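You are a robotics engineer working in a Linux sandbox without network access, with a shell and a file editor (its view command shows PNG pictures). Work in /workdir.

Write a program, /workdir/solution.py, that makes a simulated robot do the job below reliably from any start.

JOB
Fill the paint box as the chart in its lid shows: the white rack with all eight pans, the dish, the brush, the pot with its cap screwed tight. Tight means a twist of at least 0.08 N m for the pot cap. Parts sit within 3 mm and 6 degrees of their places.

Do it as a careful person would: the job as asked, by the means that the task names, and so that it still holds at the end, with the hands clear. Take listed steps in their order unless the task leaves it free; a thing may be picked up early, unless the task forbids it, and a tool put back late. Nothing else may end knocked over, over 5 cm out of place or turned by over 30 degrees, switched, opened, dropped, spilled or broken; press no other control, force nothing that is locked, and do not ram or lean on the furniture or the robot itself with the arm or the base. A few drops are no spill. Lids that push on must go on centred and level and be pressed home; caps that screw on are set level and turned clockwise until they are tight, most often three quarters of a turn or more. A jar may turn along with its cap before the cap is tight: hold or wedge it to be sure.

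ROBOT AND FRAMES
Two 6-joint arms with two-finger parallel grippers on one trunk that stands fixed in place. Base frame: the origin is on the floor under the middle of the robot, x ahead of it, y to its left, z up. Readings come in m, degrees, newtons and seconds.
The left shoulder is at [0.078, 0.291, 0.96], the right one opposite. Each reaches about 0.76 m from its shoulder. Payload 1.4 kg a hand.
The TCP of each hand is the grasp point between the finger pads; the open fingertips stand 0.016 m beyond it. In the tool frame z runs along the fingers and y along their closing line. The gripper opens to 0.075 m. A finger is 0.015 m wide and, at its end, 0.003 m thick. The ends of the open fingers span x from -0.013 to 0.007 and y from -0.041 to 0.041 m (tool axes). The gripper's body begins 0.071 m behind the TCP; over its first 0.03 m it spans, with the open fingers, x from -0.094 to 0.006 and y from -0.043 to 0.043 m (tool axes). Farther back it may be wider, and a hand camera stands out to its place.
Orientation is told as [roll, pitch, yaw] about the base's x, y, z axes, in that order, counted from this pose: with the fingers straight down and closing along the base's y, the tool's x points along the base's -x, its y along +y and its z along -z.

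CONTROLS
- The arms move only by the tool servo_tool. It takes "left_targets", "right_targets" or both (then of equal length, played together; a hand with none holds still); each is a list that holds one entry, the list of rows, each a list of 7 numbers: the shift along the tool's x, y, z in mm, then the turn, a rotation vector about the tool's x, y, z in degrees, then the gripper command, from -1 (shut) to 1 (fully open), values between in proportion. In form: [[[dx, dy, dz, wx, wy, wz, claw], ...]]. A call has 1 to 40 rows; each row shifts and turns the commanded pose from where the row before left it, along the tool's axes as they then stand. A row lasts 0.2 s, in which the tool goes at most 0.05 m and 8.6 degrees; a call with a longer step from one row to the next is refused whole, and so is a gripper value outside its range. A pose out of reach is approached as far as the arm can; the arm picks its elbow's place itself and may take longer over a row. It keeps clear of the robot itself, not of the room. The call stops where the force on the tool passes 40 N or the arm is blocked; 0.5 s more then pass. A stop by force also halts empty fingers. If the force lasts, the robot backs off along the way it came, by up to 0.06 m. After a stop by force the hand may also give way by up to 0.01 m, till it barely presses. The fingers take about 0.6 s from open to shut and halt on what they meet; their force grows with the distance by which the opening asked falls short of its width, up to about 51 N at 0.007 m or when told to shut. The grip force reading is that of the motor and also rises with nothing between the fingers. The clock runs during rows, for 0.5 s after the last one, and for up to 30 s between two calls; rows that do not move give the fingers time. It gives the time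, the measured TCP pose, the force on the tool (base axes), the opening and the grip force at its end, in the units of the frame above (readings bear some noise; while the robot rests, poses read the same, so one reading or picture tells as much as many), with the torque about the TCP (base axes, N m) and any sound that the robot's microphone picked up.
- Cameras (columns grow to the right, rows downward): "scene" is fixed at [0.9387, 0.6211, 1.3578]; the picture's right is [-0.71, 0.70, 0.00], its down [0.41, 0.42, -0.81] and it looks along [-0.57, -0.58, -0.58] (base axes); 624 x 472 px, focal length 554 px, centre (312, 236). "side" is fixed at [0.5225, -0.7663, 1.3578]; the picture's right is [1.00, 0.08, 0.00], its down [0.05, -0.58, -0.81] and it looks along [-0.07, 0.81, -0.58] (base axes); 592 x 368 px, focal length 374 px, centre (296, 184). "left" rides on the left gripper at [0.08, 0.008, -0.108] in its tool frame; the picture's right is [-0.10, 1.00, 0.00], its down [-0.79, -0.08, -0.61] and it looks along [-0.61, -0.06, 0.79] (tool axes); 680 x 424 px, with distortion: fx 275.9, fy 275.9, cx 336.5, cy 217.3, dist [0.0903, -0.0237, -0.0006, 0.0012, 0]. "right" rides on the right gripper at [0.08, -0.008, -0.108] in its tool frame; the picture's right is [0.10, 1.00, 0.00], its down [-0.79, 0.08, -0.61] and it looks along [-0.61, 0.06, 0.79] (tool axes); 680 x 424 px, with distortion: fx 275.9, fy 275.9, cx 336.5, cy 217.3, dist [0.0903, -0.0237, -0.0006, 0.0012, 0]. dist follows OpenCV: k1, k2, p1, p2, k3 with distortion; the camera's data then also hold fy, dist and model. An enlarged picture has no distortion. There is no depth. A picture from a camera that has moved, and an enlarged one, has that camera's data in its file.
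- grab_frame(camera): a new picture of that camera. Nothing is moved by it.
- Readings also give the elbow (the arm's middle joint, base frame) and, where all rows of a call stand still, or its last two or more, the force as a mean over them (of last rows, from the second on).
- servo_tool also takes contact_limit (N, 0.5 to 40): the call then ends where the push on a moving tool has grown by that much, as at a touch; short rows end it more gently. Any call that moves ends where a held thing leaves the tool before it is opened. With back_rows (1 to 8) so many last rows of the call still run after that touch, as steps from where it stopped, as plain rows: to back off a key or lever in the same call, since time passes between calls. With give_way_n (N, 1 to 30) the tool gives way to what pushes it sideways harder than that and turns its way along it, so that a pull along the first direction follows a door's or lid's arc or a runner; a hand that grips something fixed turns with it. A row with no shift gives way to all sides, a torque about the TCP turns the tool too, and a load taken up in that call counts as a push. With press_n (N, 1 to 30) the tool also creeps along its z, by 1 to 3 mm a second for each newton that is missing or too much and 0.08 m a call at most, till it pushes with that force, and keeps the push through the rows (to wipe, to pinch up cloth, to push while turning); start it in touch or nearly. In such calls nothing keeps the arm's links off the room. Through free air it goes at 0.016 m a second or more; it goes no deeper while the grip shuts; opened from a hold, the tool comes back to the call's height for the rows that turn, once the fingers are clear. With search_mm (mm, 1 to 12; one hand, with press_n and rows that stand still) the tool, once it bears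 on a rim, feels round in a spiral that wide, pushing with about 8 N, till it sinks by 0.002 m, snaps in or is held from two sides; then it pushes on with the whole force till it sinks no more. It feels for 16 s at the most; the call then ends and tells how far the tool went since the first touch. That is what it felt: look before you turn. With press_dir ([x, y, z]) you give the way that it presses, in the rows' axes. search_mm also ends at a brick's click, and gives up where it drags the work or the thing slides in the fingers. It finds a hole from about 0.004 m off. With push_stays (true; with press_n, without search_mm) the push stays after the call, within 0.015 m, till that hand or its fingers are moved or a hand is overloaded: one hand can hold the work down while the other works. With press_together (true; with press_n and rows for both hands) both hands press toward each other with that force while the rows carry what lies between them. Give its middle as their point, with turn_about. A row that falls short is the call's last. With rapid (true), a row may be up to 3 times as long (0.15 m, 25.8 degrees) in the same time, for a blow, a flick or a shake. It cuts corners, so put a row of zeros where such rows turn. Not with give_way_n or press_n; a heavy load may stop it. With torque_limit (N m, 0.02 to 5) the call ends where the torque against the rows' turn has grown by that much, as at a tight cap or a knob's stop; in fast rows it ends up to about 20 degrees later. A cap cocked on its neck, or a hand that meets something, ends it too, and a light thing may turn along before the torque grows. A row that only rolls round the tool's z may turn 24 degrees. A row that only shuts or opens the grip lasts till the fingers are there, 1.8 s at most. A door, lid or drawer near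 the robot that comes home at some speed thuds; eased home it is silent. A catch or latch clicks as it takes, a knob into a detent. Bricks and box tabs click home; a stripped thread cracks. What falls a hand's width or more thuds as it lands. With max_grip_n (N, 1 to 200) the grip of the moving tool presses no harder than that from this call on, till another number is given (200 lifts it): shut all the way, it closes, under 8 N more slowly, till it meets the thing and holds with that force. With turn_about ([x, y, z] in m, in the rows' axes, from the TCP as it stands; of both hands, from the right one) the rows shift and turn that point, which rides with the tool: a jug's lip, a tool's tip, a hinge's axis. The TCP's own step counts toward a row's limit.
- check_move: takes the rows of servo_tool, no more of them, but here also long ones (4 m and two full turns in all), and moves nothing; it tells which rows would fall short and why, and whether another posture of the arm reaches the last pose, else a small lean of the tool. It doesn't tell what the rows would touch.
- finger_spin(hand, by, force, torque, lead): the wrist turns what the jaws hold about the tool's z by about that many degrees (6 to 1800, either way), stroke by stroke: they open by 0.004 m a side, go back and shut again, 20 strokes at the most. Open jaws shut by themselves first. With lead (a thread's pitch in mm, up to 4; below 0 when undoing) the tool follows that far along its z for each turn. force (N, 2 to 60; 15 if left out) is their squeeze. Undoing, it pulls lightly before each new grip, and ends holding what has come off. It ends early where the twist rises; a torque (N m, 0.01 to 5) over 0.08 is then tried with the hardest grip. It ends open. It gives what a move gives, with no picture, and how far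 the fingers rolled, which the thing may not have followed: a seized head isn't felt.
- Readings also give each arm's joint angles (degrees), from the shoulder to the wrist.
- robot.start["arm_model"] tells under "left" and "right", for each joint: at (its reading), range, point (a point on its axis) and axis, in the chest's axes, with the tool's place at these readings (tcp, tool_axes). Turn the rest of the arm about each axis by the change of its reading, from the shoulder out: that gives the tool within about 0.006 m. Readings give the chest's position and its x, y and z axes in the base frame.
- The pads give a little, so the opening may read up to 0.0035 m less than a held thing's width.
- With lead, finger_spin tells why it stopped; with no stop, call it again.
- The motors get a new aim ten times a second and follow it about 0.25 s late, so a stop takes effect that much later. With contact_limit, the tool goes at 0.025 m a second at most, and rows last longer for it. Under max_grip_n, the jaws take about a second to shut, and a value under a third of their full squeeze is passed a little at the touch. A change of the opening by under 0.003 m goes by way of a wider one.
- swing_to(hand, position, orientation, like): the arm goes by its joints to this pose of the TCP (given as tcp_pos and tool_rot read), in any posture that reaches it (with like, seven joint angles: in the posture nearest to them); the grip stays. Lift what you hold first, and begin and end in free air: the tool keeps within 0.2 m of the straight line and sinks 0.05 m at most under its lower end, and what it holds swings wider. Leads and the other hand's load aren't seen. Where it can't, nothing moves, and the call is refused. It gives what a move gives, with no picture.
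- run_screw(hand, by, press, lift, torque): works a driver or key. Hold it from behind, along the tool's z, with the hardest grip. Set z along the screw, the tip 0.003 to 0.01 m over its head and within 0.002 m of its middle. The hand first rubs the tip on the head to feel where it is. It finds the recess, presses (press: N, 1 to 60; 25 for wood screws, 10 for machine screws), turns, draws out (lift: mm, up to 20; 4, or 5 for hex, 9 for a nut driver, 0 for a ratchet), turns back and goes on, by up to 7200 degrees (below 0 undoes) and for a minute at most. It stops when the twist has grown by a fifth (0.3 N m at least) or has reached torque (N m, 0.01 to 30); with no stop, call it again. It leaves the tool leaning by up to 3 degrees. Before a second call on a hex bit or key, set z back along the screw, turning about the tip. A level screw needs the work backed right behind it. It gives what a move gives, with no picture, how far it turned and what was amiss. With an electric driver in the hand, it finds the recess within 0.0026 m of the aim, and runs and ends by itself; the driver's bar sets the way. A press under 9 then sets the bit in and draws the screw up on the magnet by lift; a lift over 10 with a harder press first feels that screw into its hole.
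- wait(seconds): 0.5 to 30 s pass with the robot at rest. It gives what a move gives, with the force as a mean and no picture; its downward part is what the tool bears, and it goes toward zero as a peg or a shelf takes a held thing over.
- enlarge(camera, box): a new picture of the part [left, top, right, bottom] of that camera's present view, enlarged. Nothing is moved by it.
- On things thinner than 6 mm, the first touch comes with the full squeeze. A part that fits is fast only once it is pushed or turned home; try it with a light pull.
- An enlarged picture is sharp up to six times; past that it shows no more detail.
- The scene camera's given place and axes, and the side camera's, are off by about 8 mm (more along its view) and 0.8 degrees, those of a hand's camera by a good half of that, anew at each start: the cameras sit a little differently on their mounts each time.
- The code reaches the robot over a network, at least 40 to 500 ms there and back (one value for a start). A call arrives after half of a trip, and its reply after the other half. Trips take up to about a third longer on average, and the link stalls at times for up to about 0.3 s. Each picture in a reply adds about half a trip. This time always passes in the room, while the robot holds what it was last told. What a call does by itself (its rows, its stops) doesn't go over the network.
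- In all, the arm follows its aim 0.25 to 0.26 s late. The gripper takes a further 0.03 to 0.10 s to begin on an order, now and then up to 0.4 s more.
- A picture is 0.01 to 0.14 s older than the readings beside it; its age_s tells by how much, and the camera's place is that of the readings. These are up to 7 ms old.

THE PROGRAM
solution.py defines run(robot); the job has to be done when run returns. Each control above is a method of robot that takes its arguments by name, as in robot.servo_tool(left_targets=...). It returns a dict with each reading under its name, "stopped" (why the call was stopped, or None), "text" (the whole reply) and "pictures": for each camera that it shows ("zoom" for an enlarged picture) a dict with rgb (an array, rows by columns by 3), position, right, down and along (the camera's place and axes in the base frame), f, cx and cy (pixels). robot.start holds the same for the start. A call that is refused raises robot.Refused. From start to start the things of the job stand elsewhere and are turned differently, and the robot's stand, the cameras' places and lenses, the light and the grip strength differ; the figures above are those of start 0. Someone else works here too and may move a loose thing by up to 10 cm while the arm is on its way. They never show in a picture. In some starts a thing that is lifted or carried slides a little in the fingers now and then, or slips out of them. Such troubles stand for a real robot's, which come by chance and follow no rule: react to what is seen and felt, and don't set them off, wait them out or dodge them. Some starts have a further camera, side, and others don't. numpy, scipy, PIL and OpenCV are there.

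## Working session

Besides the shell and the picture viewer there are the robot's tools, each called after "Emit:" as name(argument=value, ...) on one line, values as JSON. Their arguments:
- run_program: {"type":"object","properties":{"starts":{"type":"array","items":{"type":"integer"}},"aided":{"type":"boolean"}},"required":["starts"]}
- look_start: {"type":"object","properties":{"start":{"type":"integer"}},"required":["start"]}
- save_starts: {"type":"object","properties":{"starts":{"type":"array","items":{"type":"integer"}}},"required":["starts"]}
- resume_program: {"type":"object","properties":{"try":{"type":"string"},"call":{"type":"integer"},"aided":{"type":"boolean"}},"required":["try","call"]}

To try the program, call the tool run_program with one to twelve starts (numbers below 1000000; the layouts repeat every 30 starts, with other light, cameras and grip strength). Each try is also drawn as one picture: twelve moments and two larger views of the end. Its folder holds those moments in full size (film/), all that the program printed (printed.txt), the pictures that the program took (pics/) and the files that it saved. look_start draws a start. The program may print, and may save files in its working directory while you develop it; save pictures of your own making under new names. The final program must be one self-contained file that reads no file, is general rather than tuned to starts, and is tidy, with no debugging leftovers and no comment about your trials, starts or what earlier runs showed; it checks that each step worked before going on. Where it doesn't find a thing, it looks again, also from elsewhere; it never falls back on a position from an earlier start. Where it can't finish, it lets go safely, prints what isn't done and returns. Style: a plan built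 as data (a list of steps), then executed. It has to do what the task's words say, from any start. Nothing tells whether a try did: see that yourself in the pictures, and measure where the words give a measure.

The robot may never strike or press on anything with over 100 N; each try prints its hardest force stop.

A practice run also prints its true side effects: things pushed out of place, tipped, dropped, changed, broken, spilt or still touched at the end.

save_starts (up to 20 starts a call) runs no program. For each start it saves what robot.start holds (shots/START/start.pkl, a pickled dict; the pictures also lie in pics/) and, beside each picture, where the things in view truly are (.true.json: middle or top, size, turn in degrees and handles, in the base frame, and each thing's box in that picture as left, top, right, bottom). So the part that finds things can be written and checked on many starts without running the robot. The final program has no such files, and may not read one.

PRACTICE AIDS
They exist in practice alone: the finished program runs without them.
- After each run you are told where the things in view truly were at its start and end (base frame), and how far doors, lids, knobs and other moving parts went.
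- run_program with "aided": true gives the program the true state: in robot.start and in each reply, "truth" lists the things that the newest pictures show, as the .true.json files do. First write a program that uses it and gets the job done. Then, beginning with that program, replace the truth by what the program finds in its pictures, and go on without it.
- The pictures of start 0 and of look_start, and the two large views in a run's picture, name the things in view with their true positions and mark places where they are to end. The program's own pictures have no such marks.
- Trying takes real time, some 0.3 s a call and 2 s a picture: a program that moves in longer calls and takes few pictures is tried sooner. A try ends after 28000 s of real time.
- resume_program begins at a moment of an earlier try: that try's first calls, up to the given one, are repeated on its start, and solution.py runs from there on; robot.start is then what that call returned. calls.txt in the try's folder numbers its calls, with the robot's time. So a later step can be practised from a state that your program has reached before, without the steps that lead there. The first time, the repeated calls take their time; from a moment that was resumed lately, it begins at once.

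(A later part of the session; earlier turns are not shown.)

```bash
cd /workdir; cat src/g_world.py src/h_planner.py
```

```text
# ---------------------------------------------------------------- keeping track of the parts

SHAPES = {"box": box_shape(), "rack": rack_shape(), "dish": dish_shape(), "stand": stand_shape(), "brush": brush_shape(),
          "pot": pot_shape(), **{paint: Shape(pan_solids(paint), 1.2) for paint in PAINTS}, "cap": cap_shape()}
LID = lid_shape()
OPEN_FINGERS = Shape([solid for side in (-1, 1) for solid in placed(shift(y=side * FULL_WIDTH / 2), finger_solids(side)[:3])], 1.5)
UNKNOWN = spread(300, 0.3, 0.2, 60)
# How far a part may have gone unseen: on the table, off its seat, and between the pads.
MOVED, UNSEATED, SLID = spread(7, 0.1, 0.1, 8), spread(3, 3, 6, 6), np.diag(np.array([4, 1, 4, 2.5, 11, 2.5]) * UNITS) ** 2
TUMBLED = spread(5, 8, 12, 8)
GOOD_FIT = 0.33


class Part(Frame):
    def __init__(self, kalman, name):
        super().__init__(kalman, np.eye(4), UNKNOWN)
        self.name, self.shape, self.look, self.handling = name, SHAPES[name], LOOKS[name], HANDLING.get(name)
        self.found, self.ever_found = False, False
        self.skin, self.small = self.shape.skin(0.008), self.shape.radius < 0.035
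        self.grasps, self.seat = grasps(self.handling) if self.handling else [], None

    @property
    def home(self):
        return self.parent if isinstance(self.parent, Part) else None

    @property
    def held(self):
        return self.parent is not None and self.home is None

    @property
    def known(self):
        return self.found and (self.home is None or self.home.known)

    def rides_on(self, frame):
        return self.parent is frame or self.home is not None and self.home.rides_on(frame)

    def correct(self, twist):
        if self.name == "cap":
            axis = self.local[:3, 2]
            twist = np.r_[twist[:3], twist[3:] - axis * (axis @ twist[3:])]
        super().correct(twist)

    def score(self, fit):
        """How well a fit speaks for this part; the box is known from less of it."""
        return fit.quality * fit.colours * min(1, fit.shown + (0.4 if self.name == "box" else 0.2))

    def rest(self):
        """Takes the part to lie flat on the table below where it is."""
        self.reset(on_table(*apply(self.pose, self.shape.middle)[:2], yaw_of(self.pose)), spread(2, 0.3, 0.2, 3))

    def corners(self, margin=0.0):
        low, high = self.shape.low - margin, self.shape.high + margin
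        return apply(self.pose, np.array(list(itertools.product(*zip(low, high)))))

    def items(self, T=None):
        """Its shapes, where it is or in another pose."""
        return [(shape, self.pose if T is None else T) for shape in [self.shape] + [LID] * (self.name == "box")]

    def outline(self, T):
        """Points with margins that take up its room on the table in a pose."""
        points = np.vstack([apply(T, self.skin)] + [apply(T, shape.points[::3]) for shape, _ in self.items()[1:]])
        points[:, 2] = np.maximum(points[:, 2], TABLE + 0.012)
        return np.pad(points, ((0, 0), (0, 1)), constant_values=0.01)


class TableMap:
    """Where the table is, and where something lies on it that is no known part."""

    def __init__(self):
        self.covered = np.full(TABLE_CELLS.shape[:2], np.nan)
        self.known, self.near_known = np.zeros((2, *self.covered.shape), np.uint8)
        self.resting_places = np.zeros((0, 2), np.int32)

    def note(self, view, items):
        """Takes in a view. The table is sure to be there only between things that have been seen lying on it."""
        free = cv2.erode(view.beside(items), np.ones((7, 7)))
        strange = view.from_above(~wooden(cv2.GaussianBlur(view.rgb, (0, 0), 0.8)) * free) > 0.6
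        strange = cv2.blur(strange.astype(np.float32), (9, 9)) > 0.06
        blend = np.where(np.isnan(self.covered), strange, 0.65 * self.covered + 0.35 * strange)
        self.covered = np.where(view.from_above(free) > 0.9, blend, self.covered)

    def bears(self, part):
        """Takes in that a part lies on the table, which explains whatever has been seen there."""
        footprint = np.c_[self.cells(part.corners())][:, ::-1].astype(np.int32)
        self.resting_places = cv2.convexHull(np.vstack([self.resting_places, footprint]))[:, 0]
        self.known = cv2.fillConvexPoly(self.known, self.resting_places, 1)
        self.near_known = cv2.dilate(self.known, np.ones((41, 41)))
        around = cv2.convexHull(np.c_[self.cells(part.corners(0.016))][:, ::-1].astype(np.int32))
        self.covered[cv2.fillConvexPoly(np.zeros_like(self.known), around, 1) > 0] = np.nan

    @staticmethod
    def cells(points):
        cells = ((points[:, :2] - TABLE_CELLS[0, 0, :2]) / CELL).round().astype(int)
        return tuple(np.clip(cells, 0, np.array(TABLE_CELLS.shape[:2]) - 1).T)

    def grazed_by(self, points):
        """Whether low points pass over clutter, or over ground that is not well known."""
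        cells = self.cells(points[points[:, 2] < TABLE + 0.052])
        return (self.covered[cells] > 0.4).any() or not self.near_known[cells].all()

    def is_bare(self, points, sure):
        """Whether there is free table under the low ones of some points; surely, or as good as surely."""
        cells = self.cells(points[points[:, 2] < TABLE + 0.03])
        return (self.known if sure else self.near_known)[cells].all() and not (self.covered[cells] > 0.5).any()


class World:
    """The arms, the cameras and the parts, and the ways to look at them."""

    def __init__(self, robot):
        self.robot, self.kalman, self.table = robot, Filter(), TableMap()
        self.arms = {hand: Arm(robot, self.kalman, hand) for hand in SIDE}
        self.cameras = {name: self.arms[name].camera if name in SIDE else Frame(self.kalman, camera_pose(picture), spread(7, 7, 0.7, 0.7))
                        for name, picture in robot.start["pictures"].items()}
        self.exposures = {name: [] for name in self.cameras}
        self.parts = {name: Part(self.kalman, name) for name in SHAPES}
        self.swatches, self.ignored = np.zeros((len(WELLS), len(PAINTS))), []

    def riders(self, part):
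        return [other for other in self.parts.values() if other.rides_on(part)]

    def held_by(self, arm):
        return next((part for part in self.parts.values() if part.parent is arm.tool), None)

    def items(self, *without):
        return [item for part in self.parts.values() if part.known and part not in without for item in part.items()]

    def obstacles(self, *without):
        """The shapes to keep clear of; a lost part is taken to be where it was last."""
        return [item for part in self.parts.values() if part.ever_found and part not in (*without, *self.ignored) for item in part.items()]

    @contextlib.contextmanager
    def ignoring(self, parts):
        self.ignored = [each for part in parts for each in (part, *self.riders(part))]
        try:
            yield
        finally:
            self.ignored = []

    def hands(self):
        return [item for arm in self.arms.values() for item in hand_items(arm.tool.pose, arm.width)]

    def view(self, name, points=None):
        """A new picture, enlarged on the points if there are any."""
        full = self.robot.start["pictures"][name]
        size, box = np.array(full["rgb"].shape[1::-1]), None
        if points is not None:
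            local = apply(inverse(self.cameras[name].pose), points)
            pixels = full["f"] * local[:, :2] / np.maximum(local[:, 2:], 0.01) + [full["cx"], full["cy"]]
            low, high = np.clip(pixels.min(0) - 12, 0, size), np.clip(pixels.max(0) + 12, 0, size)
            half = size / 2 * max(((high - low) / size).max(), 0.3 if name in SIDE else 0.17)
            if half[0] < 0.4 * size[0]:
                middle = np.clip((low + high) / 2, half, size - half)
                box = [int(round(v)) for v in (*(middle - half), *(middle + half))]
        reply = self.robot.enlarge(camera=name, box=box) if box else self.robot.grab_frame(camera=name)
        picture = reply["pictures"]["zoom" if box else name]
        if name in SIDE:
            self.arms[name].read(camera_pose(picture) @ inverse(self.arms[name].mount))
        return View(picture, name, self.cameras[name], self.exposures[name])

    def relation(self, view, frame):
        """How a frame's pose before the camera depends on the filter's errors, and its doubt."""
        view.T = view.camera.pose
        H = frame.slope(frame.pose[:3, 3]) - view.camera.slope(frame.pose[:3, 3])
        return H, H @ self.kalman.cov @ H.T + spread(0.2, 0.2, 0.15, 0.15)

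    def accept(self, fit, H):
        if fit.quality > GOOD_FIT:
            self.kalman.update(H, fit.information, fit.pull, fit.floor)
        return fit.quality > GOOD_FIT

    def calibrate(self, arm):
        """Finds how the camera sits on the hand from the open fingers."""
        corners = np.array(list(itertools.product((-0.03, 0.015), (-0.052, 0.052), (-0.012, 0.028))))
        view = self.view(arm.hand, apply(arm.tool.pose, corners))
        H, doubt = self.relation(view, arm.tool)
        return self.accept(measure(view, OPEN_FINGERS, arm.tool.pose, doubt, [(PALM, arm.tool.pose)]), H)

    def figure(self, part, T):
        """The shape that a part in a pose is fitted by, and the other things in the picture. Its pans help to fit the rack."""
        riders = self.riders(part)
        pans = [rider for rider in riders if part.name == "rack" and rider.seat is not None]
        carried = [(rider.shape, T @ inverse(part.pose) @ rider.pose) for rider in riders if rider.found and rider not in pans]
        return (rack_shape(tuple((pan.name, pan.seat[1, 3]) for pan in pans)) if pans else part.shape,
                self.items(part, *riders) + part.items(T)[1:] + carried + self.hands())

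    def observe(self, view, part, slack=None):
        """Measures a part where it is expected or, if it may have slid, within the slack. Gives the fit."""
        H, doubt = self.relation(view, part)
        shape, others = self.figure(part, part.pose)
        fit = measure(view, shape, part.pose, doubt, others)
        if slack is not None and fit.shown > 0.2 and fit.quality < 0.85:
            doubt = doubt + H[:, part.slot] @ slack @ H[:, part.slot].T
            wide = measure(view, shape, part.pose, doubt, others)
            if wide.quality > max(fit.quality + 0.06, part.look.sure - 0.1) and deviations(offset(wide.pose, part.pose), doubt) < 5:
                part.loosen(slack)
                fit = wide
        if fit.pose is not None and part.held and part.small:
            ray = np.r_[fit.pose[:3, 3] - view.eye, 0, 0, 0]
            fit = fit._replace(floor=fit.floor + 0.1 ** 2 * np.outer(ray, ray))
        self.accept(fit, H)
        return fit

    def trial(self, view, part, T, slack):
        """Fits a part where it might be. Gives the score, the fit and the pose tried."""
        view.T, H = view.camera.pose, view.camera.slope(T[:3, 3])
        deviation = np.sqrt(np.diag(H @ self.kalman.cov @ H.T))
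        shape, others = self.figure(part, T)
        fit = measure(view, shape, T, slack + spread(0, 0.5 + deviation[2] / MM, 0.3 + deviation[3:5].max() / DEG, 0), others)
        return part.score(fit), fit, T

    def detect(self, view, part, least=0.0):
        """Looks for a part, with what is in it, anywhere on the table in a view; a doubtful find is enlarged."""
        view.T, least, riders = view.camera.pose, max(least, part.look.sure), self.riders(part)
        slack = spread(0.1 * part.shape.radius / MM + 4, 0, 0, 6)
        places = spot(view, {each.look.colour for each in [part, *riders]}, part.look.patch, part.look.yaws * DEG,
                      self.items(part, *riders) + self.hands())
        places = [T @ variant for T in places for variant in (spins(2) if riders else part.look.variants)
                  if view.looks_down_on(T[:3, 3]) and (not part.found or np.linalg.norm(T[:3, 3] - part.pose[:3, 3]) < 0.15)]
        score, fit, T = max((self.trial(view, part, T, slack) for T in places), key=lambda entry: entry[0], default=(0, None, None))
        if part.shape.radius < 0.13 and part.handling and not part.found and 0.6 * least < score <= least:
            view = self.view(view.name, apply(T, 1.5 * part.skin))
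            score, fit, T = self.trial(view, part, T, slack)
        if score > least:
            part.reset(T, UNKNOWN)
            part.found, part.ever_found, part.seat = self.accept(fit, self.relation(view, part)[0]), True, None

    def rummage(self, view, part):
        """Looks for a part near where it was last, however it lies and whatever it lies on."""
        view.T, last = view.camera.pose, apply(part.pose, part.shape.middle)
        shape, others = self.figure(part, part.pose)
        points, ways = [last], []
        for colour in {part.look.colour, "white" if part.name in PAINTS else part.look.colour}:
            alike = [item for item in others if item[0] is LID or colour == "white" and item[0] is not SHAPES["box"]]
            for T in spot(view, [colour], part.look.patch, part.look.yaws * DEG, alike + self.hands()):
                point = T[:3, 3] + part.look.patch[2] * MM * UP
                if np.linalg.norm(point - last) < 0.13 and np.linalg.norm(np.array(points) - point, axis=1).min() > 0.007:
                    points.append(point)
        for point in points:
            ways += ways_of_lying(view, shape, point, part.look.faces, others)
        trials = [self.trial(view, part, T, TUMBLED) for _, T in sorted(ways, key=lambda way: -way[0])[:12]]
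        trials = sorted(trials, key=lambda entry: -entry[0])[:4]
        self.dbg=[(round(s,2),round(f.quality,2)) for s,f,_ in trials],len(points)
        if not trials or trials[0][0] < 0.6 * part.look.sure:
            return
        view = self.view(view.name, apply(trials[0][1].pose, shape.middle + 2 * (part.skin - shape.middle)))
        score, fit, T = max((self.trial(view, part, fit.pose, TUMBLED / 4) for score, fit, _ in trials if score), key=lambda entry: entry[0])
        self.dbg+=(round(score,2),fit)
        if score > part.look.sure:
            part.reset(T, TUMBLED)
            part.found, part.seat = self.accept(fit, self.relation(view, part)[0]), None

    def track(self, view, part):
        """Follows up a part that lies on the table. A long one can seem to fit where it no longer is."""
        part.loosen(spread(0.5, 0, 0, 0.5))
        view.T = view.camera.pose
        if not view.looks_down_on(part.pose[:3, 3]):
            return
        fit = self.observe(view, part, MOVED)
        if fit.quality > part.look.sure and part.handling:
            self.table.bears(part)
        if fit.quality < GOOD_FIT and fit.shown > (0.7 if part.small else 0.45):
            part.found = False
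        elif not part.small and part.handling and fit.shown > 0.3 and fit.quality < 0.55:
            self.detect(view, part, part.score(fit) + 0.08)

    def note_chart(self, view):
        """Adds how much each swatch in the lid looks like each paint, against the paper under it."""
< truncated lines 269-271 >
...wn = view.trace([(LID, box.pose), *self.hands()], pixels.reshape(-1, 2))[1].reshape(2, -1) == 0
        swatch, paper = view.sample(pixels, 1)
        paints = (np.array([COLOURS[paint] for paint in PAINTS]) - 1.7 * SHEEN) / COLOURS["white"]
        distance = np.linalg.norm((swatch / np.maximum(paper, 1))[:, None] - 1.1 * paints, axis=2)
        self.swatches += np.exp(-0.5 * (distance / 0.18) ** 2) * (shown & view.inside(pixels)).all(0)[:, None]

    def chart(self):
        """The paints in the order of the wells, or None while the chart has not been seen well."""
        wells, paints = linear_sum_assignment(self.swatches, maximize=True)
        return [PAINTS[k] for k in paints] if self.swatches[wells, paints].min() > 0.3 else None
# ---------------------------------------------------------------- choosing grasps and ways

# A way to stand at a part: what it costs, the turn of the part that is used, the way in and out, the points
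# of the arm, and how far the hand can turn clockwise from there.
Stance = namedtuple("Stance", "cost turn away body sweep", defaults=(0,))
# A way to move a part with one grasp, to its seat or else to a spot on the table, and the room that it needs.
Move = namedtuple("Move", "cost part arm grasp grip hold pick place spot needs")
HOVER = 0.035
HUBS = [(0.34, 0.25, 0.95, 0, 10), (0.42, 0.12, 0.9, -25, 25)]


def stance(world, arm, T, width, obstacles):
    """How the arm stands with the tool at a pose, with a free way out from there; None if it cannot."""
    q = arm.posture(T)
    if room(q) < 0.8:
        return None
    body = arm.body(q, width)
    clear = clearance(body, obstacles)
    if clear < 0.35:
        return None
    lean, outward = np.arccos(np.clip(-T[2, 2], -1, 1)), T[:3, 3] - shoulder(arm.hand)
    cost = ((lean / (30 * DEG)) ** 2 + 0.6 / clear ** 2 + 12 / room(q) + 0.3 * (q[5] / (90 * DEG)) ** 2
            + 2 * np.hypot(*outward[:2]) + 1.5 * world.table.grazed_by(body))
    for extra, away in enumerate((UP, -T[:3, 2])):
        above = [arm.posture(shift(*away * HOVER * share) @ T) for share in (0.3, 1)]
        if min(map(room, above)) > min(room(q) - 0.3, 1.5) and all(
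                clearance(arm.body(a, width), obstacles) > min(0.8 * clear, 0.8) for a in above):
            return Stance(cost + extra, None, away, body)
    return None


def with_sweeps(ring):
    """From the stances all round a cap, those from which the hand can go on clockwise."""
    for k, first in enumerate(ring):
        run = list(itertools.takewhile(lambda each: each and each.cost < first.cost + 1.5, [ring[k - n] for n in range(9)])) if first else []
        if len(run) > 2:
            yield first._replace(cost=np.mean([first.cost, np.mean([each.cost for each in run])]) + 10 / len(run),
                                 sweep=(len(run) - 1) * 2 * np.pi / len(ring))


def stances(world, part, T, turns, gap, keys=None, screwed=False):
    """The best stance at a part in a pose for each arm and grasp, with a share of the grip's gap open."""
    riders, found = world.riders(part), {}
    obstacles = world.obstacles(part, *riders) + part.items(T)[1:] + [(rider.shape, T @ inverse(part.pose) @ rider.pose) for rider in riders]
    if keys is None:
        keys = itertools.product(world.arms.values(), range(len(part.grasps)))
    for arm, index in keys:
        grip, hold = part.grasps[index]
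        width = (grip.width + 1 + 2 * gap * grip.gap) * MM
        options = [(stance(world, arm, T @ turn @ hold, width, obstacles), turn) for turn in turns]
        options = [option and option._replace(cost=option.cost + grip.cost / 2, turn=turn) for option, turn in options]
        options = list(with_sweeps(options) if screwed else filter(None, options))
        if options:
            found[arm, index] = min(options, key=lambda option: option.cost)
    return found


def best_move(part, picks, places, spot=None):
    """The cheapest move with a grasp that suits both ends, or None."""
    costs = {key: picks[key].cost + (1.5 if spot is None else 1) * places[key].cost for key in picks if key in places}
    if not costs:
        return None
    key = min(costs, key=costs.get)
    needs = np.vstack([picks[key].body, places[key].body] + ([] if spot is None else [part.outline(spot)]))
    return Move(costs[key], part, *key, *part.grasps[key[1]], picks[key], places[key], spot, needs)


def cheapest(options, count):
    return dict(sorted(options.items(), key=lambda item: item[1].cost)[:count])


def free_spots(world, part, near, keep_clear=None):
    """Poses on the bare table where a part may be put down, at handy distance and near a point first."""
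    places = [np.array(place) for place in itertools.product(np.arange(0.3, 0.62, 0.015), np.arange(-0.42, 0.43, 0.03))]
    obstacles, chance = world.obstacles(part, *world.riders(part)), np.random.default_rng(0)

    def free(T):
        outline = part.outline(T)
        return (world.table.is_bare(outline, True) and clearance(outline, obstacles) > 1
                and (keep_clear is None or clearance(keep_clear, part.items(T), False) > 2))

    for place in sorted(places, key=lambda p: np.hypot(2 * (p[0] - 0.42), p[1] - near[1])):
        yield from itertools.islice(filter(free, (on_table(*place, yaw * DEG) for yaw in chance.permutation(range(-90, 90, 15)))), 2)


def box_slides(world, box):
    """Poses that the box can be dragged to, the nearest first. Its lid hides what is behind it, so it only comes forward."""
    obstacles, back = world.obstacles(box, *world.riders(box)), np.array([[0.105, -0.125, 0], [0.105, 0.125, 0]])
    least = min(1, 0.8 * clearance(box.outline(box.pose), obstacles))
    twists = [np.array([x, y, 0, 0, 0, yaw]) * UNITS for x, y, yaw in itertools.product(range(-60, 0, 15), range(-75, 76, 15), range(-20, 21, 10))]
    for twist in sorted(twists, key=slide_length):
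        outlines = [box.outline(nudge(box.pose, twist * share)) for share in (1, 0.67, 0.33)]
        if (apply(inverse(box.pose) @ nudge(box.pose, twist), back)[:, 0].max() < 0.095 and world.table.is_bare(outlines[0], False)
                and all(clearance(outline, obstacles) > least for outline in outlines)):
            yield nudge(box.pose, twist)


def slide_length(twist):
    return np.linalg.norm(twist * [1, 1, 0, 0, 0, 0.14])


def move_to_spot(world, part, picks, spots, sequel, patience=15):
    """The move to one of the first few spots that is cheapest together with its sequel, or None.

    The sequel, if there is one, gives the move that is to follow at a spot, or None where that cannot be made.
    """
    picks, moves = cheapest(picks, 5), []
    for T in itertools.islice(spots, 250):
        move = best_move(part, picks, stances(world, part, T, part.handling.turns, 0.6, picks), T)
        if move and sequel is None:
            moves.append(move)
        elif move and (after := sequel(T)):
            moves.append(move._replace(cost=move.cost + after.cost, needs=np.vstack([move.needs, after.needs])))
        if len(moves) > patience:
            break
    return min(moves, key=lambda move: move.cost, default=None)


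def picks_of(world, part, grudges):
    return grudges.added("pick", part, stances(world, part, part.pose, part.handling.turns, 1))


def places_of(world, part, step, grudges, keys=None):
    turns = [way @ turn for way in step.ways for turn in part.handling.turns]
    goal = world.parts[step.home].pose @ step.seat
    return grudges.added("place", part, stances(world, part, goal, turns, step.screwed * 0.7, keys, step.screwed))


def move_towards_seat(world, part, step, grudges):
    """The best first move: straight to the seat, or to a spot where the part can be taken anew; or None."""
    picks, places = picks_of(world, part, grudges), places_of(world, part, step, grudges)
    if not picks or not places:
        return None
    moves, places = [best_move(part, picks, places)], cheapest(places, 5)
    least = min(option.cost for option in picks.values()) + 1.5 * min(option.cost for option in places.values())
    if moves[0] is None or moves[0].cost > least + 5:
        near = (part.pose[:3, 3] + 2 * (world.parts[step.home].pose @ step.seat)[:3, 3]) / 3
        moves.append(move_to_spot(world, part, picks, free_spots(world, part, near),
                                  lambda T: best_move(part, stances(world, part, T, part.handling.turns, 1, places), places)))
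    return min(filter(None, moves), key=lambda move: move.cost, default=None)


def move_blocker(world, part, step, grudges):
    """A move that takes another loose part out of the way, or None."""
    loose = [other for other in world.parts.values() if other.found and other.parent is None
             and other.handling and other.name not in ("box", "rack", part.name, step.home)]
    with world.ignoring(loose):
        wanted = move_towards_seat(world, part, step, grudges)
    for other in sorted(loose, key=lambda other: clearance(wanted.needs, other.items(), False)) if wanted else []:
        if clearance(wanted.needs, other.items(), False) < 1.2:
            spots = free_spots(world, other, other.pose[:3, 3], wanted.needs)
            if move := move_to_spot(world, other, picks_of(world, other, grudges), spots, None, 5):
                return move
    return None


def move_box_off(world, part, grudges):
    """A drag of the box that frees a part which lies too close to it or under its lid, or None."""
    box = world.parts["box"]
    with world.ignoring([box]):
        wanted = cheapest(picks_of(world, part, grudges), 12)

    def sequel(T):
        picks = {key: pick._replace(cost=pick.cost + 1 / clear + 15 * slide_length(offset(T, box.pose)))
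                 for key, pick in wanted.items() if (clear := clearance(pick.body, box.items(T), False)) > 0.8}
        return best_move(part, picks, picks)

    return move_to_spot(world, box, picks_of(world, box, grudges), filter(sequel, box_slides(world, box)), sequel, 40)


def move_home_nearer(world, part, step, grudges):
    """A move of what the part goes into, to where the hand can get at the seat; or None."""
    home = world.parts[step.home]
    home, resting = home.home or home, (home.home or home).local
    spots = box_slides(world, home) if home.name == "box" else free_spots(world, home, home.pose[:3, 3])

    def sequel(T):
        home.local = T
        places = places_of(world, part, step, grudges)
        home.local = resting
        return best_move(part, places, places)

    return move_to_spot(world, home, picks_of(world, home, grudges), spots, sequel, 5)


def choose_move(world, part, step, grudges):
    """The next move for a step; if the part cannot be moved yet, one that makes room for it."""
    move = move_towards_seat(world, part, step, grudges) or move_blocker(world, part, step, grudges)
    if not move and not picks_of(world, part, grudges):
        move = move_box_off(world, part, grudges)
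    elif not move:
        move = move_home_nearer(world, part, step, grudges)
    if not move:
        raise Trouble(f"no way to bring the {part.name} to its place")
    return move


class Grudges:
    """The grasps that have failed, so that others are tried next."""

    def __init__(self):
        self.failures = []

    @contextlib.contextmanager
    def blaming(self, kind, move):
        try:
            yield
        except Trouble:
            self.failures.append((kind, move))
            raise

    def added(self, kind, part, options):
        def grudge(arm, index):
            return sum(2 * np.exp(-np.linalg.norm(offset(part.grasps[index][1], move.hold)[3:]) / (15 * DEG))
                       for what, move in self.failures if (what, move.part, move.arm) == (kind, part, arm))

        return {key: option._replace(cost=option.cost + grudge(*key)) for key, option in options.items()}


def station_pose(arm, x, y, z, heading, lean):
    """A pose of the left hand, or its mirror image for the right one."""
    side = SIDE[arm.hand]
    return pose(tool_axes(side * heading * DEG, lean * DEG), (x, side * y, z))


def route(world, arm, goal):
    """Postures that lead to a goal clear of everything, as low and as short as may be."""
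    start, width, load = arm.q, max(arm.width, arm.opening), world.held_by(arm)
    other = next(a for a in world.arms.values() if a is not arm)
    obstacles = world.obstacles(*([load, *world.riders(load)] if load else [])) + [(shape, other.tool.pose) for shape in (PALM, CAMERA)]
    ends = [arm.pose_at(q)[:3, 3] for q in (start, goal)]

    def points_at(q):
        if load is None:
            return arm.body(q, width)
        margins = 2 * MM + 0.04 * np.linalg.norm(load.skin, axis=1)
        return np.vstack([arm.body(q, width), np.c_[apply(arm.pose_at(q) @ load.local, load.skin), margins]])

    tight = [(clearance(points, obstacles) - 0.25, world.table.grazed_by(points)) for points in map(points_at, (start, goal))]

    def allowed(q, care):
        points, gone = points_at(q), [np.linalg.norm(arm.pose_at(q)[:3, 3] - end) for end in ends]
        if care > 0.5 and world.table.grazed_by(points) and not any(grazed and d < 0.08 for (_, grazed), d in zip(tight, gone)):
            return False
        points[:, 3] += care * min(0.02, 0.25 * min(gone))
        return clearance(points, obstacles) > min(0.5 + care / 2, *(clear + d / 0.06 for (clear, _), d in zip(tight, gone)))

    def free(a, b, care):
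        shares = np.linspace(0, 1, int(np.abs(b - a).max() / (1.5 * DEG)) + 3)[1:]
        return all(allowed(a + (b - a) * t, care) for t in np.random.default_rng(0).permutation(shares))

    def detours(q):
        T = arm.pose_at(q)
        inward = (shoulder(arm.hand) - T[:3, 3]) * [1, 1, 0]
        inward /= np.linalg.norm(inward)
        for up, back in itertools.product((0.015, 0.035, 0.07, 0.13), (0, 0.05, 0.13)):
            vias = (arm.posture(nudge(T, np.r_[up * UP + back * inward, lean * np.cross(UP, inward)])) for lean in (0, 12 * DEG))
            yield from itertools.islice((via for via in vias if room(via) > 1.5), 1)

    nodes = [start, goal, *detours(start), *detours(goal), *(arm.posture(station_pose(arm, *hub)) for hub in HUBS)]
    places = np.array([arm.pose_at(q)[:3, 3] for q in nodes])
    lengths = np.linalg.norm((places[:, None] - places) * [1, 1, 2.5], axis=2) + 0.03
    for care in (1, 0.6, 0.2):
        queue, done = [(0, 0, [0])], {k for k in range(2, len(nodes)) if not allowed(nodes[k], care)}
        while queue:
            _, length, path = heapq.heappop(queue)
            last = path[-1]
            if last not in done and (last == 0 or free(nodes[path[-2]], nodes[last], care)):
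                if last == 1:
                    return [nodes[k] for k in path[1:]]
                done.add(last)
                for k in set(range(len(nodes))) - done:
                    heapq.heappush(queue, (length + lengths[last, k] + lengths[k, 1], length + lengths[last, k], path + [k]))
    raise Trouble(f"no free way for the {arm.hand} arm")
```

```bash
cd /workdir; cat src/d_parts.py src/e_filter.py src/f_arm.py
```

```text
# ---------------------------------------------------------------- the parts and how they can be held

# A grip: the headings that the hand may have on the part, the width between the pads, the height of the
# lowest fingertip corner, how far each finger stands off before it shuts, how far short of the middle it
# takes hold, how much less it is liked than a plain one, and how far to the left of the middle it lies.
Grip = namedtuple("Grip", "headings width tips gap short cost aside", defaults=(0, 0, 0))
# How a part is looked for: its main colour, that colour's half-sizes and height, the headings and
# the variants to try, the quality of fit from which on it is surely the part, and the faces that it may fall on.
FACES = [np.eye(3), Ry(np.pi / 2), Ry(np.pi), Rx(np.pi / 2)]
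Look = namedtuple("Look", "colour patch yaws variants sure faces", defaults=(FACES[:1],))
# How a part is handled: the turns that leave it the same, its grips, and the squeeze and weight in newtons.
Handling = namedtuple("Handling", "turns grips squeeze weight", defaults=(0.0,))


def spins(count):
    return [pose(Rz(2 * np.pi * k / count)) for k in range(count)]


LOOKS = {
    "box": Look("lining", (60, 118, 9), np.arange(-40, 41, 8), spins(1), 0.48),
    "rack": Look("white", (18, 111, 8), np.arange(-90, 90, 6), spins(1), 0.48, FACES[:2]),
    "dish": Look("white", (18, 60, 12), np.arange(-90, 90, 9), spins(1), 0.58, FACES[:3]),
    "stand": Look("handle", (50, 50, 6), np.zeros(1), spins(1), 0.4),
    "brush": Look("handle", (5, 60, 8), np.arange(-90, 90, 5), [T @ shift(y=-0.02) for T in spins(2)], 0.5),
    "pot": Look("teal", (20, 20, 20), np.arange(-45, 45, 10), spins(1) + [pose(Rz(np.pi / 4))], 0.55, FACES[:3]),
    "cap": Look("white", (16, 16, 12), np.zeros(1), spins(1), 0.62),
    **{paint: Look(paint, (14, 9, 15), np.arange(-90, 90, 12), spins(1), 0.62, FACES) for paint in PAINTS}}
ROLLS = [shift(z=0.006) @ pose(Ry(a * DEG)) @ shift(z=-0.006) for a in (0, -12, 12, -24, 24)]
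HANDLING = {
    "box": Handling(spins(1), [Grip((0,), 6.7, 11.5, 5, 8, 0, -121.6), Grip((0,), 6.7, 11.5, 4, -10, 1, 121.6)], 45),
    "rack": Handling(spins(1), [Grip((0, 180), 10.6, 20.5, 5), Grip((90, -90), 23.3, 15, 5)], 40, 1.1),
    "dish": Handling(spins(2), [Grip((0,), 46, 8, 4.5), Grip((90,), 36, 7.5, 6), Grip((90,), 36, 10, 6, 50, 3)], 25, 0.3),
    "brush": Handling(ROLLS, [Grip((90, -90), 11.5, 2, 7)], 25),
    "pot": Handling(spins(4), [Grip((0,), 40, 10.5, 7), Grip((0,), 40, 14, 5, 15, 3), Grip((0,), 40, 15.5, 4, 16, 8),
                               Grip(range(0, 90, 15), 29, 21.5, 5, 0, 2)], 25, 0.2),
    "cap": Handling(spins(24), [Grip((0,), 37, 4.5, 7), Grip((0,), 37, 6.5, 4, 2, 4)], 25),
    **{paint: Handling(spins(2), [Grip((0,), 19, 7.5, 6), Grip((90,), 30, 7.5, 6), Grip((0,), 19, 9, 4, 9, 4)], 25) for paint in PAINTS}}
LEANS = np.array([0, 8, 16, 24, 30, 36, 42, 46, 50, 54, -10, -20, -30, -38]) * DEG
PAD = np.array([-0.001, 0, 0.0115])
TIP_CORNERS = np.array([[-0.0057, 0, 0.016], [0.0065, 0, 0.016]])


def grasps(handling):
    """Each way to hold a part: the grip, and the tool's pose in the part's frame."""
    found = []
    for grip in handling.grips:
        for heading, lean in itertools.product(np.array(grip.headings) * DEG, LEANS):
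            R = tool_axes(heading, lean)
            place = -R @ PAD + Rz(heading) @ [-grip.short, grip.aside, 0] * MM
            found.append((grip, pose(R, (*place[:2], grip.tips * MM - (TIP_CORNERS @ R[2]).min()))))
    return found


def with_margin(points):
    """Adds to each point of the hand the distance that it should keep from things."""
    return np.c_[points, np.minimum(0.8 * MM + 0.05 * np.linalg.norm(points - [0, 0, 0.016], axis=1), 8 * MM)]


def balls(middles, radius):
    ways = np.array([way for way in itertools.product((-1, 0, 1), repeat=3) if any(way)])
    points = np.array(middles)[:, None] + radius * ways / np.linalg.norm(ways, axis=1)[:, None]
    return np.pad(points.reshape(-1, 3), ((0, 0), (0, 1)), constant_values=10 * MM)


FINGER_SKIN = {side: with_margin(np.vstack([shape.skin(0.009), shape.points[shape.points[:, 2] > -0.005][::2]]))
               for side, shape in FINGERS.items()}
BODY_SKIN = with_margin(np.vstack([PALM.skin(0.014), CAMERA.skin(0.014)]))
LINK_SKIN = {2: balls([(0.245 * t, 0, 0.06) for t in (0.4, 0.6, 0.8, 1)], 0.037),
             3: balls([(0.074, 0, z) for z in (0, 0.03, 0.06)] + [(0.035, 0, 0.06)], 0.032)}


def body_points(hand, q, width):
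    """Points on the arm and the hand, with their margins."""
    frames = links(hand, q)
    skin = np.vstack([FINGER_SKIN[side] + [0, side * width / 2, 0, 0] for side in (-1, 1)] + [BODY_SKIN])
    groups = [(frames[-1], skin)] + [(frames[link], points) for link, points in LINK_SKIN.items()]
    return np.vstack([np.c_[apply(T, points[:, :3]), points[:, 3]] for T, points in groups])


def clearance(points, obstacles, table=True):
    """How many times its margin the tightest point keeps from the table and the obstacles; three is plenty."""
    margin = points[:, 3]
    least = min(3, ((points[:, 2] - TABLE) / margin).min()) if table else 3
    for shape, T in obstacles:
        local = apply(inverse(T), points[:, :3])
        near = np.maximum(shape.low - local, local - shape.high).max(1) < least * margin
        if near.any():
            least = min(least, (shape.distance(local[near]) / margin[near]).min())
    return least
# ---------------------------------------------------------------- what is known about where things are

class Filter:
    """A Kalman filter over the errors of all frames, six numbers to each."""

    def __init__(self):
        self.frames, self.cov = [], np.zeros((0, 0))

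    def update(self, H, information, pull, floor):
        gain = self.cov @ H.T @ np.linalg.inv(np.eye(6) + information @ (H @ self.cov @ H.T + floor))
        self.cov = self.cov - gain @ information @ H @ self.cov
        self.cov = (self.cov + self.cov.T) / 2
        for frame, twist in zip(self.frames, (gain @ pull).reshape(-1, 6)):
            frame.correct(twist)

    def mix(self, slot, rows):
        """Replaces the errors in a slot by a linear mix of all errors."""
        self.cov[slot] = rows @ self.cov
        self.cov[:, slot] = self.cov @ rows.T


class Frame:
    """An uncertain pose that rides on a parent frame, or stands in the room."""

    def __init__(self, kalman, local, doubt, parent=None):
        self.kalman, self.slot = kalman, slice(len(kalman.cov), len(kalman.cov) + 6)
        kalman.frames.append(self)
        kalman.cov = np.pad(kalman.cov, (0, 6))
        self.reset(local, doubt, parent)

    @property
    def outer(self):
        return self.parent.pose if self.parent else np.eye(4)

    @property
    def pose(self):
        return self.outer @ self.local

    def own_slope(self, point):
        return lever(point - self.pose[:3, 3]) @ np.kron(np.eye(2), self.outer[:3, :3])

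    def slope(self, point):
        """How the twist at a point that rides on this frame depends on the filter's errors."""
        H = self.parent.slope(point) if self.parent else np.zeros((6, len(self.kalman.cov)))
        H[:, self.slot] += self.own_slope(point)
        return H

    def correct(self, twist):
        self.local = nudge(self.local, twist)

    def loosen(self, doubt):
        self.kalman.cov[self.slot, self.slot] += doubt

    def fade(self, share):
        self.kalman.cov[self.slot] *= share
        self.kalman.cov[:, self.slot] *= share

    def reset(self, local, doubt, parent=None):
        self.local, self.parent = local, parent
        self.fade(0)
        self.loosen(doubt)

    def attach(self, parent):
        """Lets the frame ride on another parent from where it is."""
        T = self.pose
        H = self.slope(T[:3, 3]) - (parent.slope(T[:3, 3]) if parent else 0)
        self.parent = parent
        self.local = inverse(self.outer) @ T
        self.kalman.mix(self.slot, np.kron(np.eye(2), self.outer[:3, :3].T) @ H)

    def against(self, other, local):
        """The offset from a pose on another frame, in that frame's axes, and how it depends on the errors."""
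        point = self.pose[:3, 3]
        H = np.kron(np.eye(2), other.pose[:3, :3].T) @ (self.slope(point) - other.slope(point))
        return offset(inverse(other.pose) @ self.pose, local), H

    def expect(self, other, local, within):
        """Tells the filter that the pose on another frame is about this, within some mm and degrees."""
        off, H = self.against(other, local)
        information = np.diag((np.array(within) * UNITS) ** -2.0)
        self.kalman.update(H, information, -information @ off, 0)

    def surprise(self, other, local, within):
        """By how many deviations the frame seems to be off a pose on another frame."""
        off, H = self.against(other, local)
        return deviations(off, H @ self.kalman.cov @ H.T + np.diag(np.array(within) * UNITS) ** 2)


class Linkage(Frame):
    """An arm's joints: they are off their readings by offsets, by the first one's play and by the wrist's sag."""

    def __init__(self, kalman, hand, base):
        super().__init__(kalman, np.eye(4), np.diag(np.array([0.5, 1, 1, 2, 1.3, 2.3]) * DEG) ** 2, base)
        self.hand, self.offsets, self.play, self.q = hand, np.zeros(6), 0.0, None

    def errors(self, q):
        return self.offsets + WRIST_GIVE * burden(self.hand, q) + self.play * np.eye(6)[0]

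    def read(self, q):
        if self.q is not None:
            self.play = np.clip(self.play - (q - self.q)[0], -PLAY, PLAY)
        self.q = q
        self.correct(np.zeros(6))

    def own_slope(self, point):
        J = jacobian(self.hand, self.q + self.offsets, apply(inverse(self.outer), point))
        return np.kron(np.eye(2), self.outer[:3, :3]) @ J

    def correct(self, twist):
        self.offsets = self.offsets + twist
        self.local = forward(self.hand, self.q + self.errors(self.q))
# ---------------------------------------------------------------- moving an arm with soft joints

# How far each joint trails its aim: after a long move, more for each N m of burden, and when nudged forward or back.
TRAIL, BURDENED_TRAIL = np.array([[0.34, 0.12, 0.08, 0.56, 0.6, 0.4], [0, 0.15, 0.15, 0, 0, 0]]) * DEG
BREAKAWAY = np.array([[0.26, 0.75, 0.32, 0.39, 0.49, 0.1], [0.25, 1.03, 0.45, 0.39, 0.5, 0.1]]) * DEG
# The robot keeps its last aim until the new one differs enough; a twitch of the last joint sees to that.
TWITCH = np.array([0, 0, 0, 0, 0, 0.65]) * DEG
TOOL_DOUBT, TOOL_JITTER = spread(1.1, 1.1, 0.28, 0.28), spread(0.15, 0.15, 0.04, 0.04)
NUDGE_SCATTER, NUDGE_REACH = np.array([0.2, 0.12, 0.13, 0.13, 0.11, 0.1]) * DEG, 2.5 * DEG
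STIFFNESS = np.array([80, 80, 80, 10, 10, 10])
FULL_WIDTH = 0.075


def reported_pose(reply, hand):
    R = Rotation.from_euler("xyz", reply[f"{hand}_tool_rot"], degrees=True).as_matrix()
    return pose(R @ DOWN, reply[f"{hand}_tcp_pos"])


class Arm:
    """One arm. Postures are joint readings; poses are where the tool truly is, as the filter has it."""

    def __init__(self, robot, kalman, hand):
        self.robot, self.hand = robot, hand
        pivot, L = shift(*shoulder(hand)), lever(-shoulder(hand))
        doubt = np.diag(np.r_[np.array([8, 2.5, 4]) * MM, np.array([0.3, 0.5, 0.15]) * DEG] ** 2)
        self.base = Frame(kalman, pivot @ pose(Ry(-DEG)) @ inverse(pivot), L @ doubt @ L.T)
        self.linkage = Linkage(kalman, hand, self.base)
        self.tool = Frame(kalman, np.eye(4), TOOL_DOUBT, self.linkage)
        self.aim = reported_pose(robot.start, hand)
        self.mount = inverse(self.aim) @ camera_pose(robot.start["pictures"][hand])
        self.camera = Frame(kalman, self.mount, spread(3, 5, 0.4, 0.4), self.tool)
        self.opening, self.width, self.breakaway = FULL_WIDTH, robot.start[f"{hand}_width"], BREAKAWAY.copy()
        self.linkage.read(joints(hand, self.aim))
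        self.load = 0.0

    @property
    def q(self):
        return self.linkage.q

    def read(self, T):
        """Takes in a pose as the motors report it; the farther the arm went, the less its last error holds."""
        q = joints(self.hand, T)
        if q is not None:
            travel = np.abs(q - self.q).max()
            keep = np.exp(-travel / (30 * DEG))
            self.tool.local = nudge(np.eye(4), keep * offset(self.tool.local, np.eye(4)))
            self.tool.fade(keep)
            self.tool.loosen((1 - keep ** 2) * TOOL_DOUBT + min(1, travel / (0.2 * DEG)) * TOOL_JITTER)
            swing = np.kron(np.eye(2), T[:3, :3].T) @ jacobian(self.hand, q, T[:3, 3])[:, 0] * min(abs(q - self.q)[0] / 2, 0.8 * PLAY)
            self.tool.loosen(np.outer(swing, swing))
            self.linkage.read(q)

    def posture(self, T):
        """The readings at which the tool, coming from where it is, truly is at a pose; or None."""
        q = joints(self.hand, inverse(self.base.local) @ T @ inverse(self.tool.local))
        if q is None:
            return None
        q = q - self.linkage.errors(q)
        if abs(q[0] - self.q[0]) > 0.05 * DEG:
            q[0] += self.linkage.play + PLAY * np.sign(q[0] - self.q[0])
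        return q

    def pose_at(self, q):
        return self.base.local @ forward(self.hand, q + self.linkage.errors(q)) @ self.tool.local

    def body(self, q, width):
        points = body_points(self.hand, q + self.linkage.errors(q), width)
        return np.c_[apply(self.base.local, points[:, :3]), points[:, 3]]

    def rows_to(self, target):
        """The rows that aim the joints at a posture, higher by what the load makes them sag."""
        claw, rows = float(np.clip(2 * self.opening / FULL_WIDTH - 1, -1, 1)), []
        q = target + jacobian(self.hand, target, forward(self.hand, target)[:3, 3])[2] * self.load / STIFFNESS
        start, way = self.aim, offset(forward(self.hand, q), self.aim)
        count = int(max(np.linalg.norm(way[:3]) / 0.048, np.linalg.norm(way[3:]) / (8.3 * DEG))) + 1
        for k in range(1, count + 1):
            step = inverse(self.aim) @ nudge(start, way * k / count)
            move, twist = (step[:3, 3] / MM).round(1), (turn_vector(step[:3, :3]) / DEG).round(2)
            self.aim = self.aim @ pose(turn(twist * DEG), move * MM)
            rows.append([*move.tolist(), *twist.tolist(), claw])
        return rows

    def send(self, aims, **options):
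        """Aims the joints at each posture in turn, and gives the robot's last reply."""
        rows = [row for target in aims for row in self.rows_to(target)]
        for first in range(0, len(rows), 40):
            try:
                reply = self.robot.servo_tool(**{f"{self.hand}_targets": [rows[first:first + 40]]}, **options)
            except self.robot.Refused as refusal:
                reply = {**self.robot.wait(seconds=0.5), "stopped": str(refusal)}
            self.width = reply[f"{self.hand}_width"]
            self.read(reported_pose(reply, self.hand))
            short = [key for key in reply if "out of reach" in key]
            if reply["stopped"] or short:
                self.renew_aim(reply)
                raise Trouble(f"the {self.hand} arm was stopped: {reply['stopped'] or short[0]}")
        return reply

    def renew_aim(self, reply):
        """After a stop the robot's aim is not known; a swing to where the tool stands sets it."""
        self.aim = reported_pose(reply, self.hand)
        with contextlib.suppress(self.robot.Refused):
            reply = self.robot.swing_to(hand=self.hand, position=reply[f"{self.hand}_tcp_pos"], orientation=reply[f"{self.hand}_tool_rot"])
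            self.read(reported_pose(reply, self.hand))

    def trail(self, q):
        return TRAIL + BURDENED_TRAIL * np.abs(burden(self.hand, q))

    def follow(self, postures, pace=3.5 * DEG, **options):
        """Goes through postures, aiming ahead by what the joints trail, and comes to rest without strain."""
        aims, last = [], self.q
        for q in postures:
            lead = self.trail(q) * np.tanh((q - last) / (0.3 * DEG))
            count = int(max(np.abs(q - last).max() / pace, np.abs(offset(forward(self.hand, q), forward(self.hand, last))[3:]).sum() / (1.7 * pace))) + 1
            aims += [last + (q - last) * k / count + lead for k in range(1, count + 1)]
            last = q
        return self.send([*aims, aims[-1] + TWITCH, aims[-1] - TWITCH, last + TWITCH, last], **options)

    def glide(self, T, pace=1.0 * DEG):
        """Goes to a pose nearby, about straight."""
        start = self.tool.pose
        way = offset(T, start)
        count = int(np.linalg.norm(way[:3]) / 0.03) + 1
        postures = [self.posture(nudge(start, way * k / count)) for k in range(1, count + 1)]
        if min(map(room, postures)) < 0:
            raise Trouble(f"the {self.hand} arm cannot reach there")
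        self.follow(postures, pace)

    def drag(self, T):
        """Pulls something over the table, aiming beyond the pose by what friction holds back."""
        beyond = np.zeros(6)
        for _ in range(3):
            self.glide(nudge(T, beyond), 0.7 * DEG)
            beyond += np.clip(offset(T, self.tool.pose) / UNITS * [1, 1, 0, 0, 0, 1], -12, 12) * UNITS
        self.send([self.q + TWITCH, self.q])

    def error(self, T, point):
        """The twist, at a point given in the tool's frame, that would bring the tool to a pose."""
        return offset(T @ shift(*point), self.tool.pose @ shift(*point))

    def settle(self, T, point, tolerance):
        """Nudges as few joints as will do until the tool is at a pose, within a tolerance in mm and degrees."""
        tolerance, misses = np.array(tolerance) * UNITS, []
        for _ in range(8):
            error = self.error(T, point) / tolerance
            misses.append(np.abs(error).max())
            if misses[-1] < 1 or len(misses) > 3 and min(misses[-3:]) > max(2.5, 0.8 * misses[-4]):
                break
            J = jacobian(self.hand, self.q, apply(forward(self.hand, self.q), np.array(point))) / tolerance[:, None]
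            J, error, options = np.vstack([J, np.eye(6) / NUDGE_REACH]), np.pad(error, (0, 6)), []
            for moved in list(itertools.product((False, True), repeat=6))[1:]:
                change = np.linalg.lstsq(J * moved, error, rcond=1e-9)[0] * moved
                options.append((((J @ change - error) ** 2).sum() + 0.5 * ((J * NUDGE_SCATTER * moved) ** 2).sum(), tuple(change)))
            change = np.array(min(options)[1])
            change *= min(1, 1.5 * NUDGE_REACH / np.abs(change).max())
            if room(self.q + change) < -0.5:
                break
            self.nudge_joints(change)

    def nudge_joints(self, change):
        """Breaks the joints loose for a small change, and learns how much that takes."""
        start, sign = self.q, np.sign(change)
        if sign[0]:
            change[0] += self.linkage.play + PLAY * sign[0]
        side, joint = (sign < 0).astype(int), np.arange(6)
        peak = start + change + sign * self.breakaway[side, joint]
        self.send([peak + TWITCH, peak - TWITCH, peak + TWITCH, start + change - TWITCH, start + change])
        self.breakaway[side, joint] += 0.5 * sign * np.clip(start + change - self.q, -0.3 * DEG, 0.3 * DEG)
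        self.breakaway = np.clip(self.breakaway, BREAKAWAY - 0.3 * DEG, BREAKAWAY + 0.5 * DEG)

    def strain(self, force, point):
        """How far beyond the joints to aim for the tool to push with a force at a point."""
        J = jacobian(self.hand, self.q, apply(forward(self.hand, self.q), np.array(point)))
        return J[:3].T @ force / STIFFNESS

    def press(self, newtons, point):
        """Pushes straight down on what the tool touches, and lets off again."""
        strain = self.strain(-newtons * UP, point)
        strain += self.trail(self.q) * np.tanh(strain / (0.5 * DEG))
        ramp = np.linspace(0, 1, int(np.abs(strain).max() / (2 * DEG)) + 3)[1:]
        start = self.q
        self.send([start + strain * share for share in (*ramp, 1, 1)])
        pressed = self.q
        self.send([pressed + (start + strain - pressed) * (1 - share) for share in ramp])

    def grip(self, opening, **options):
        self.opening = opening
        self.send([self.q] * 3, **options)
```

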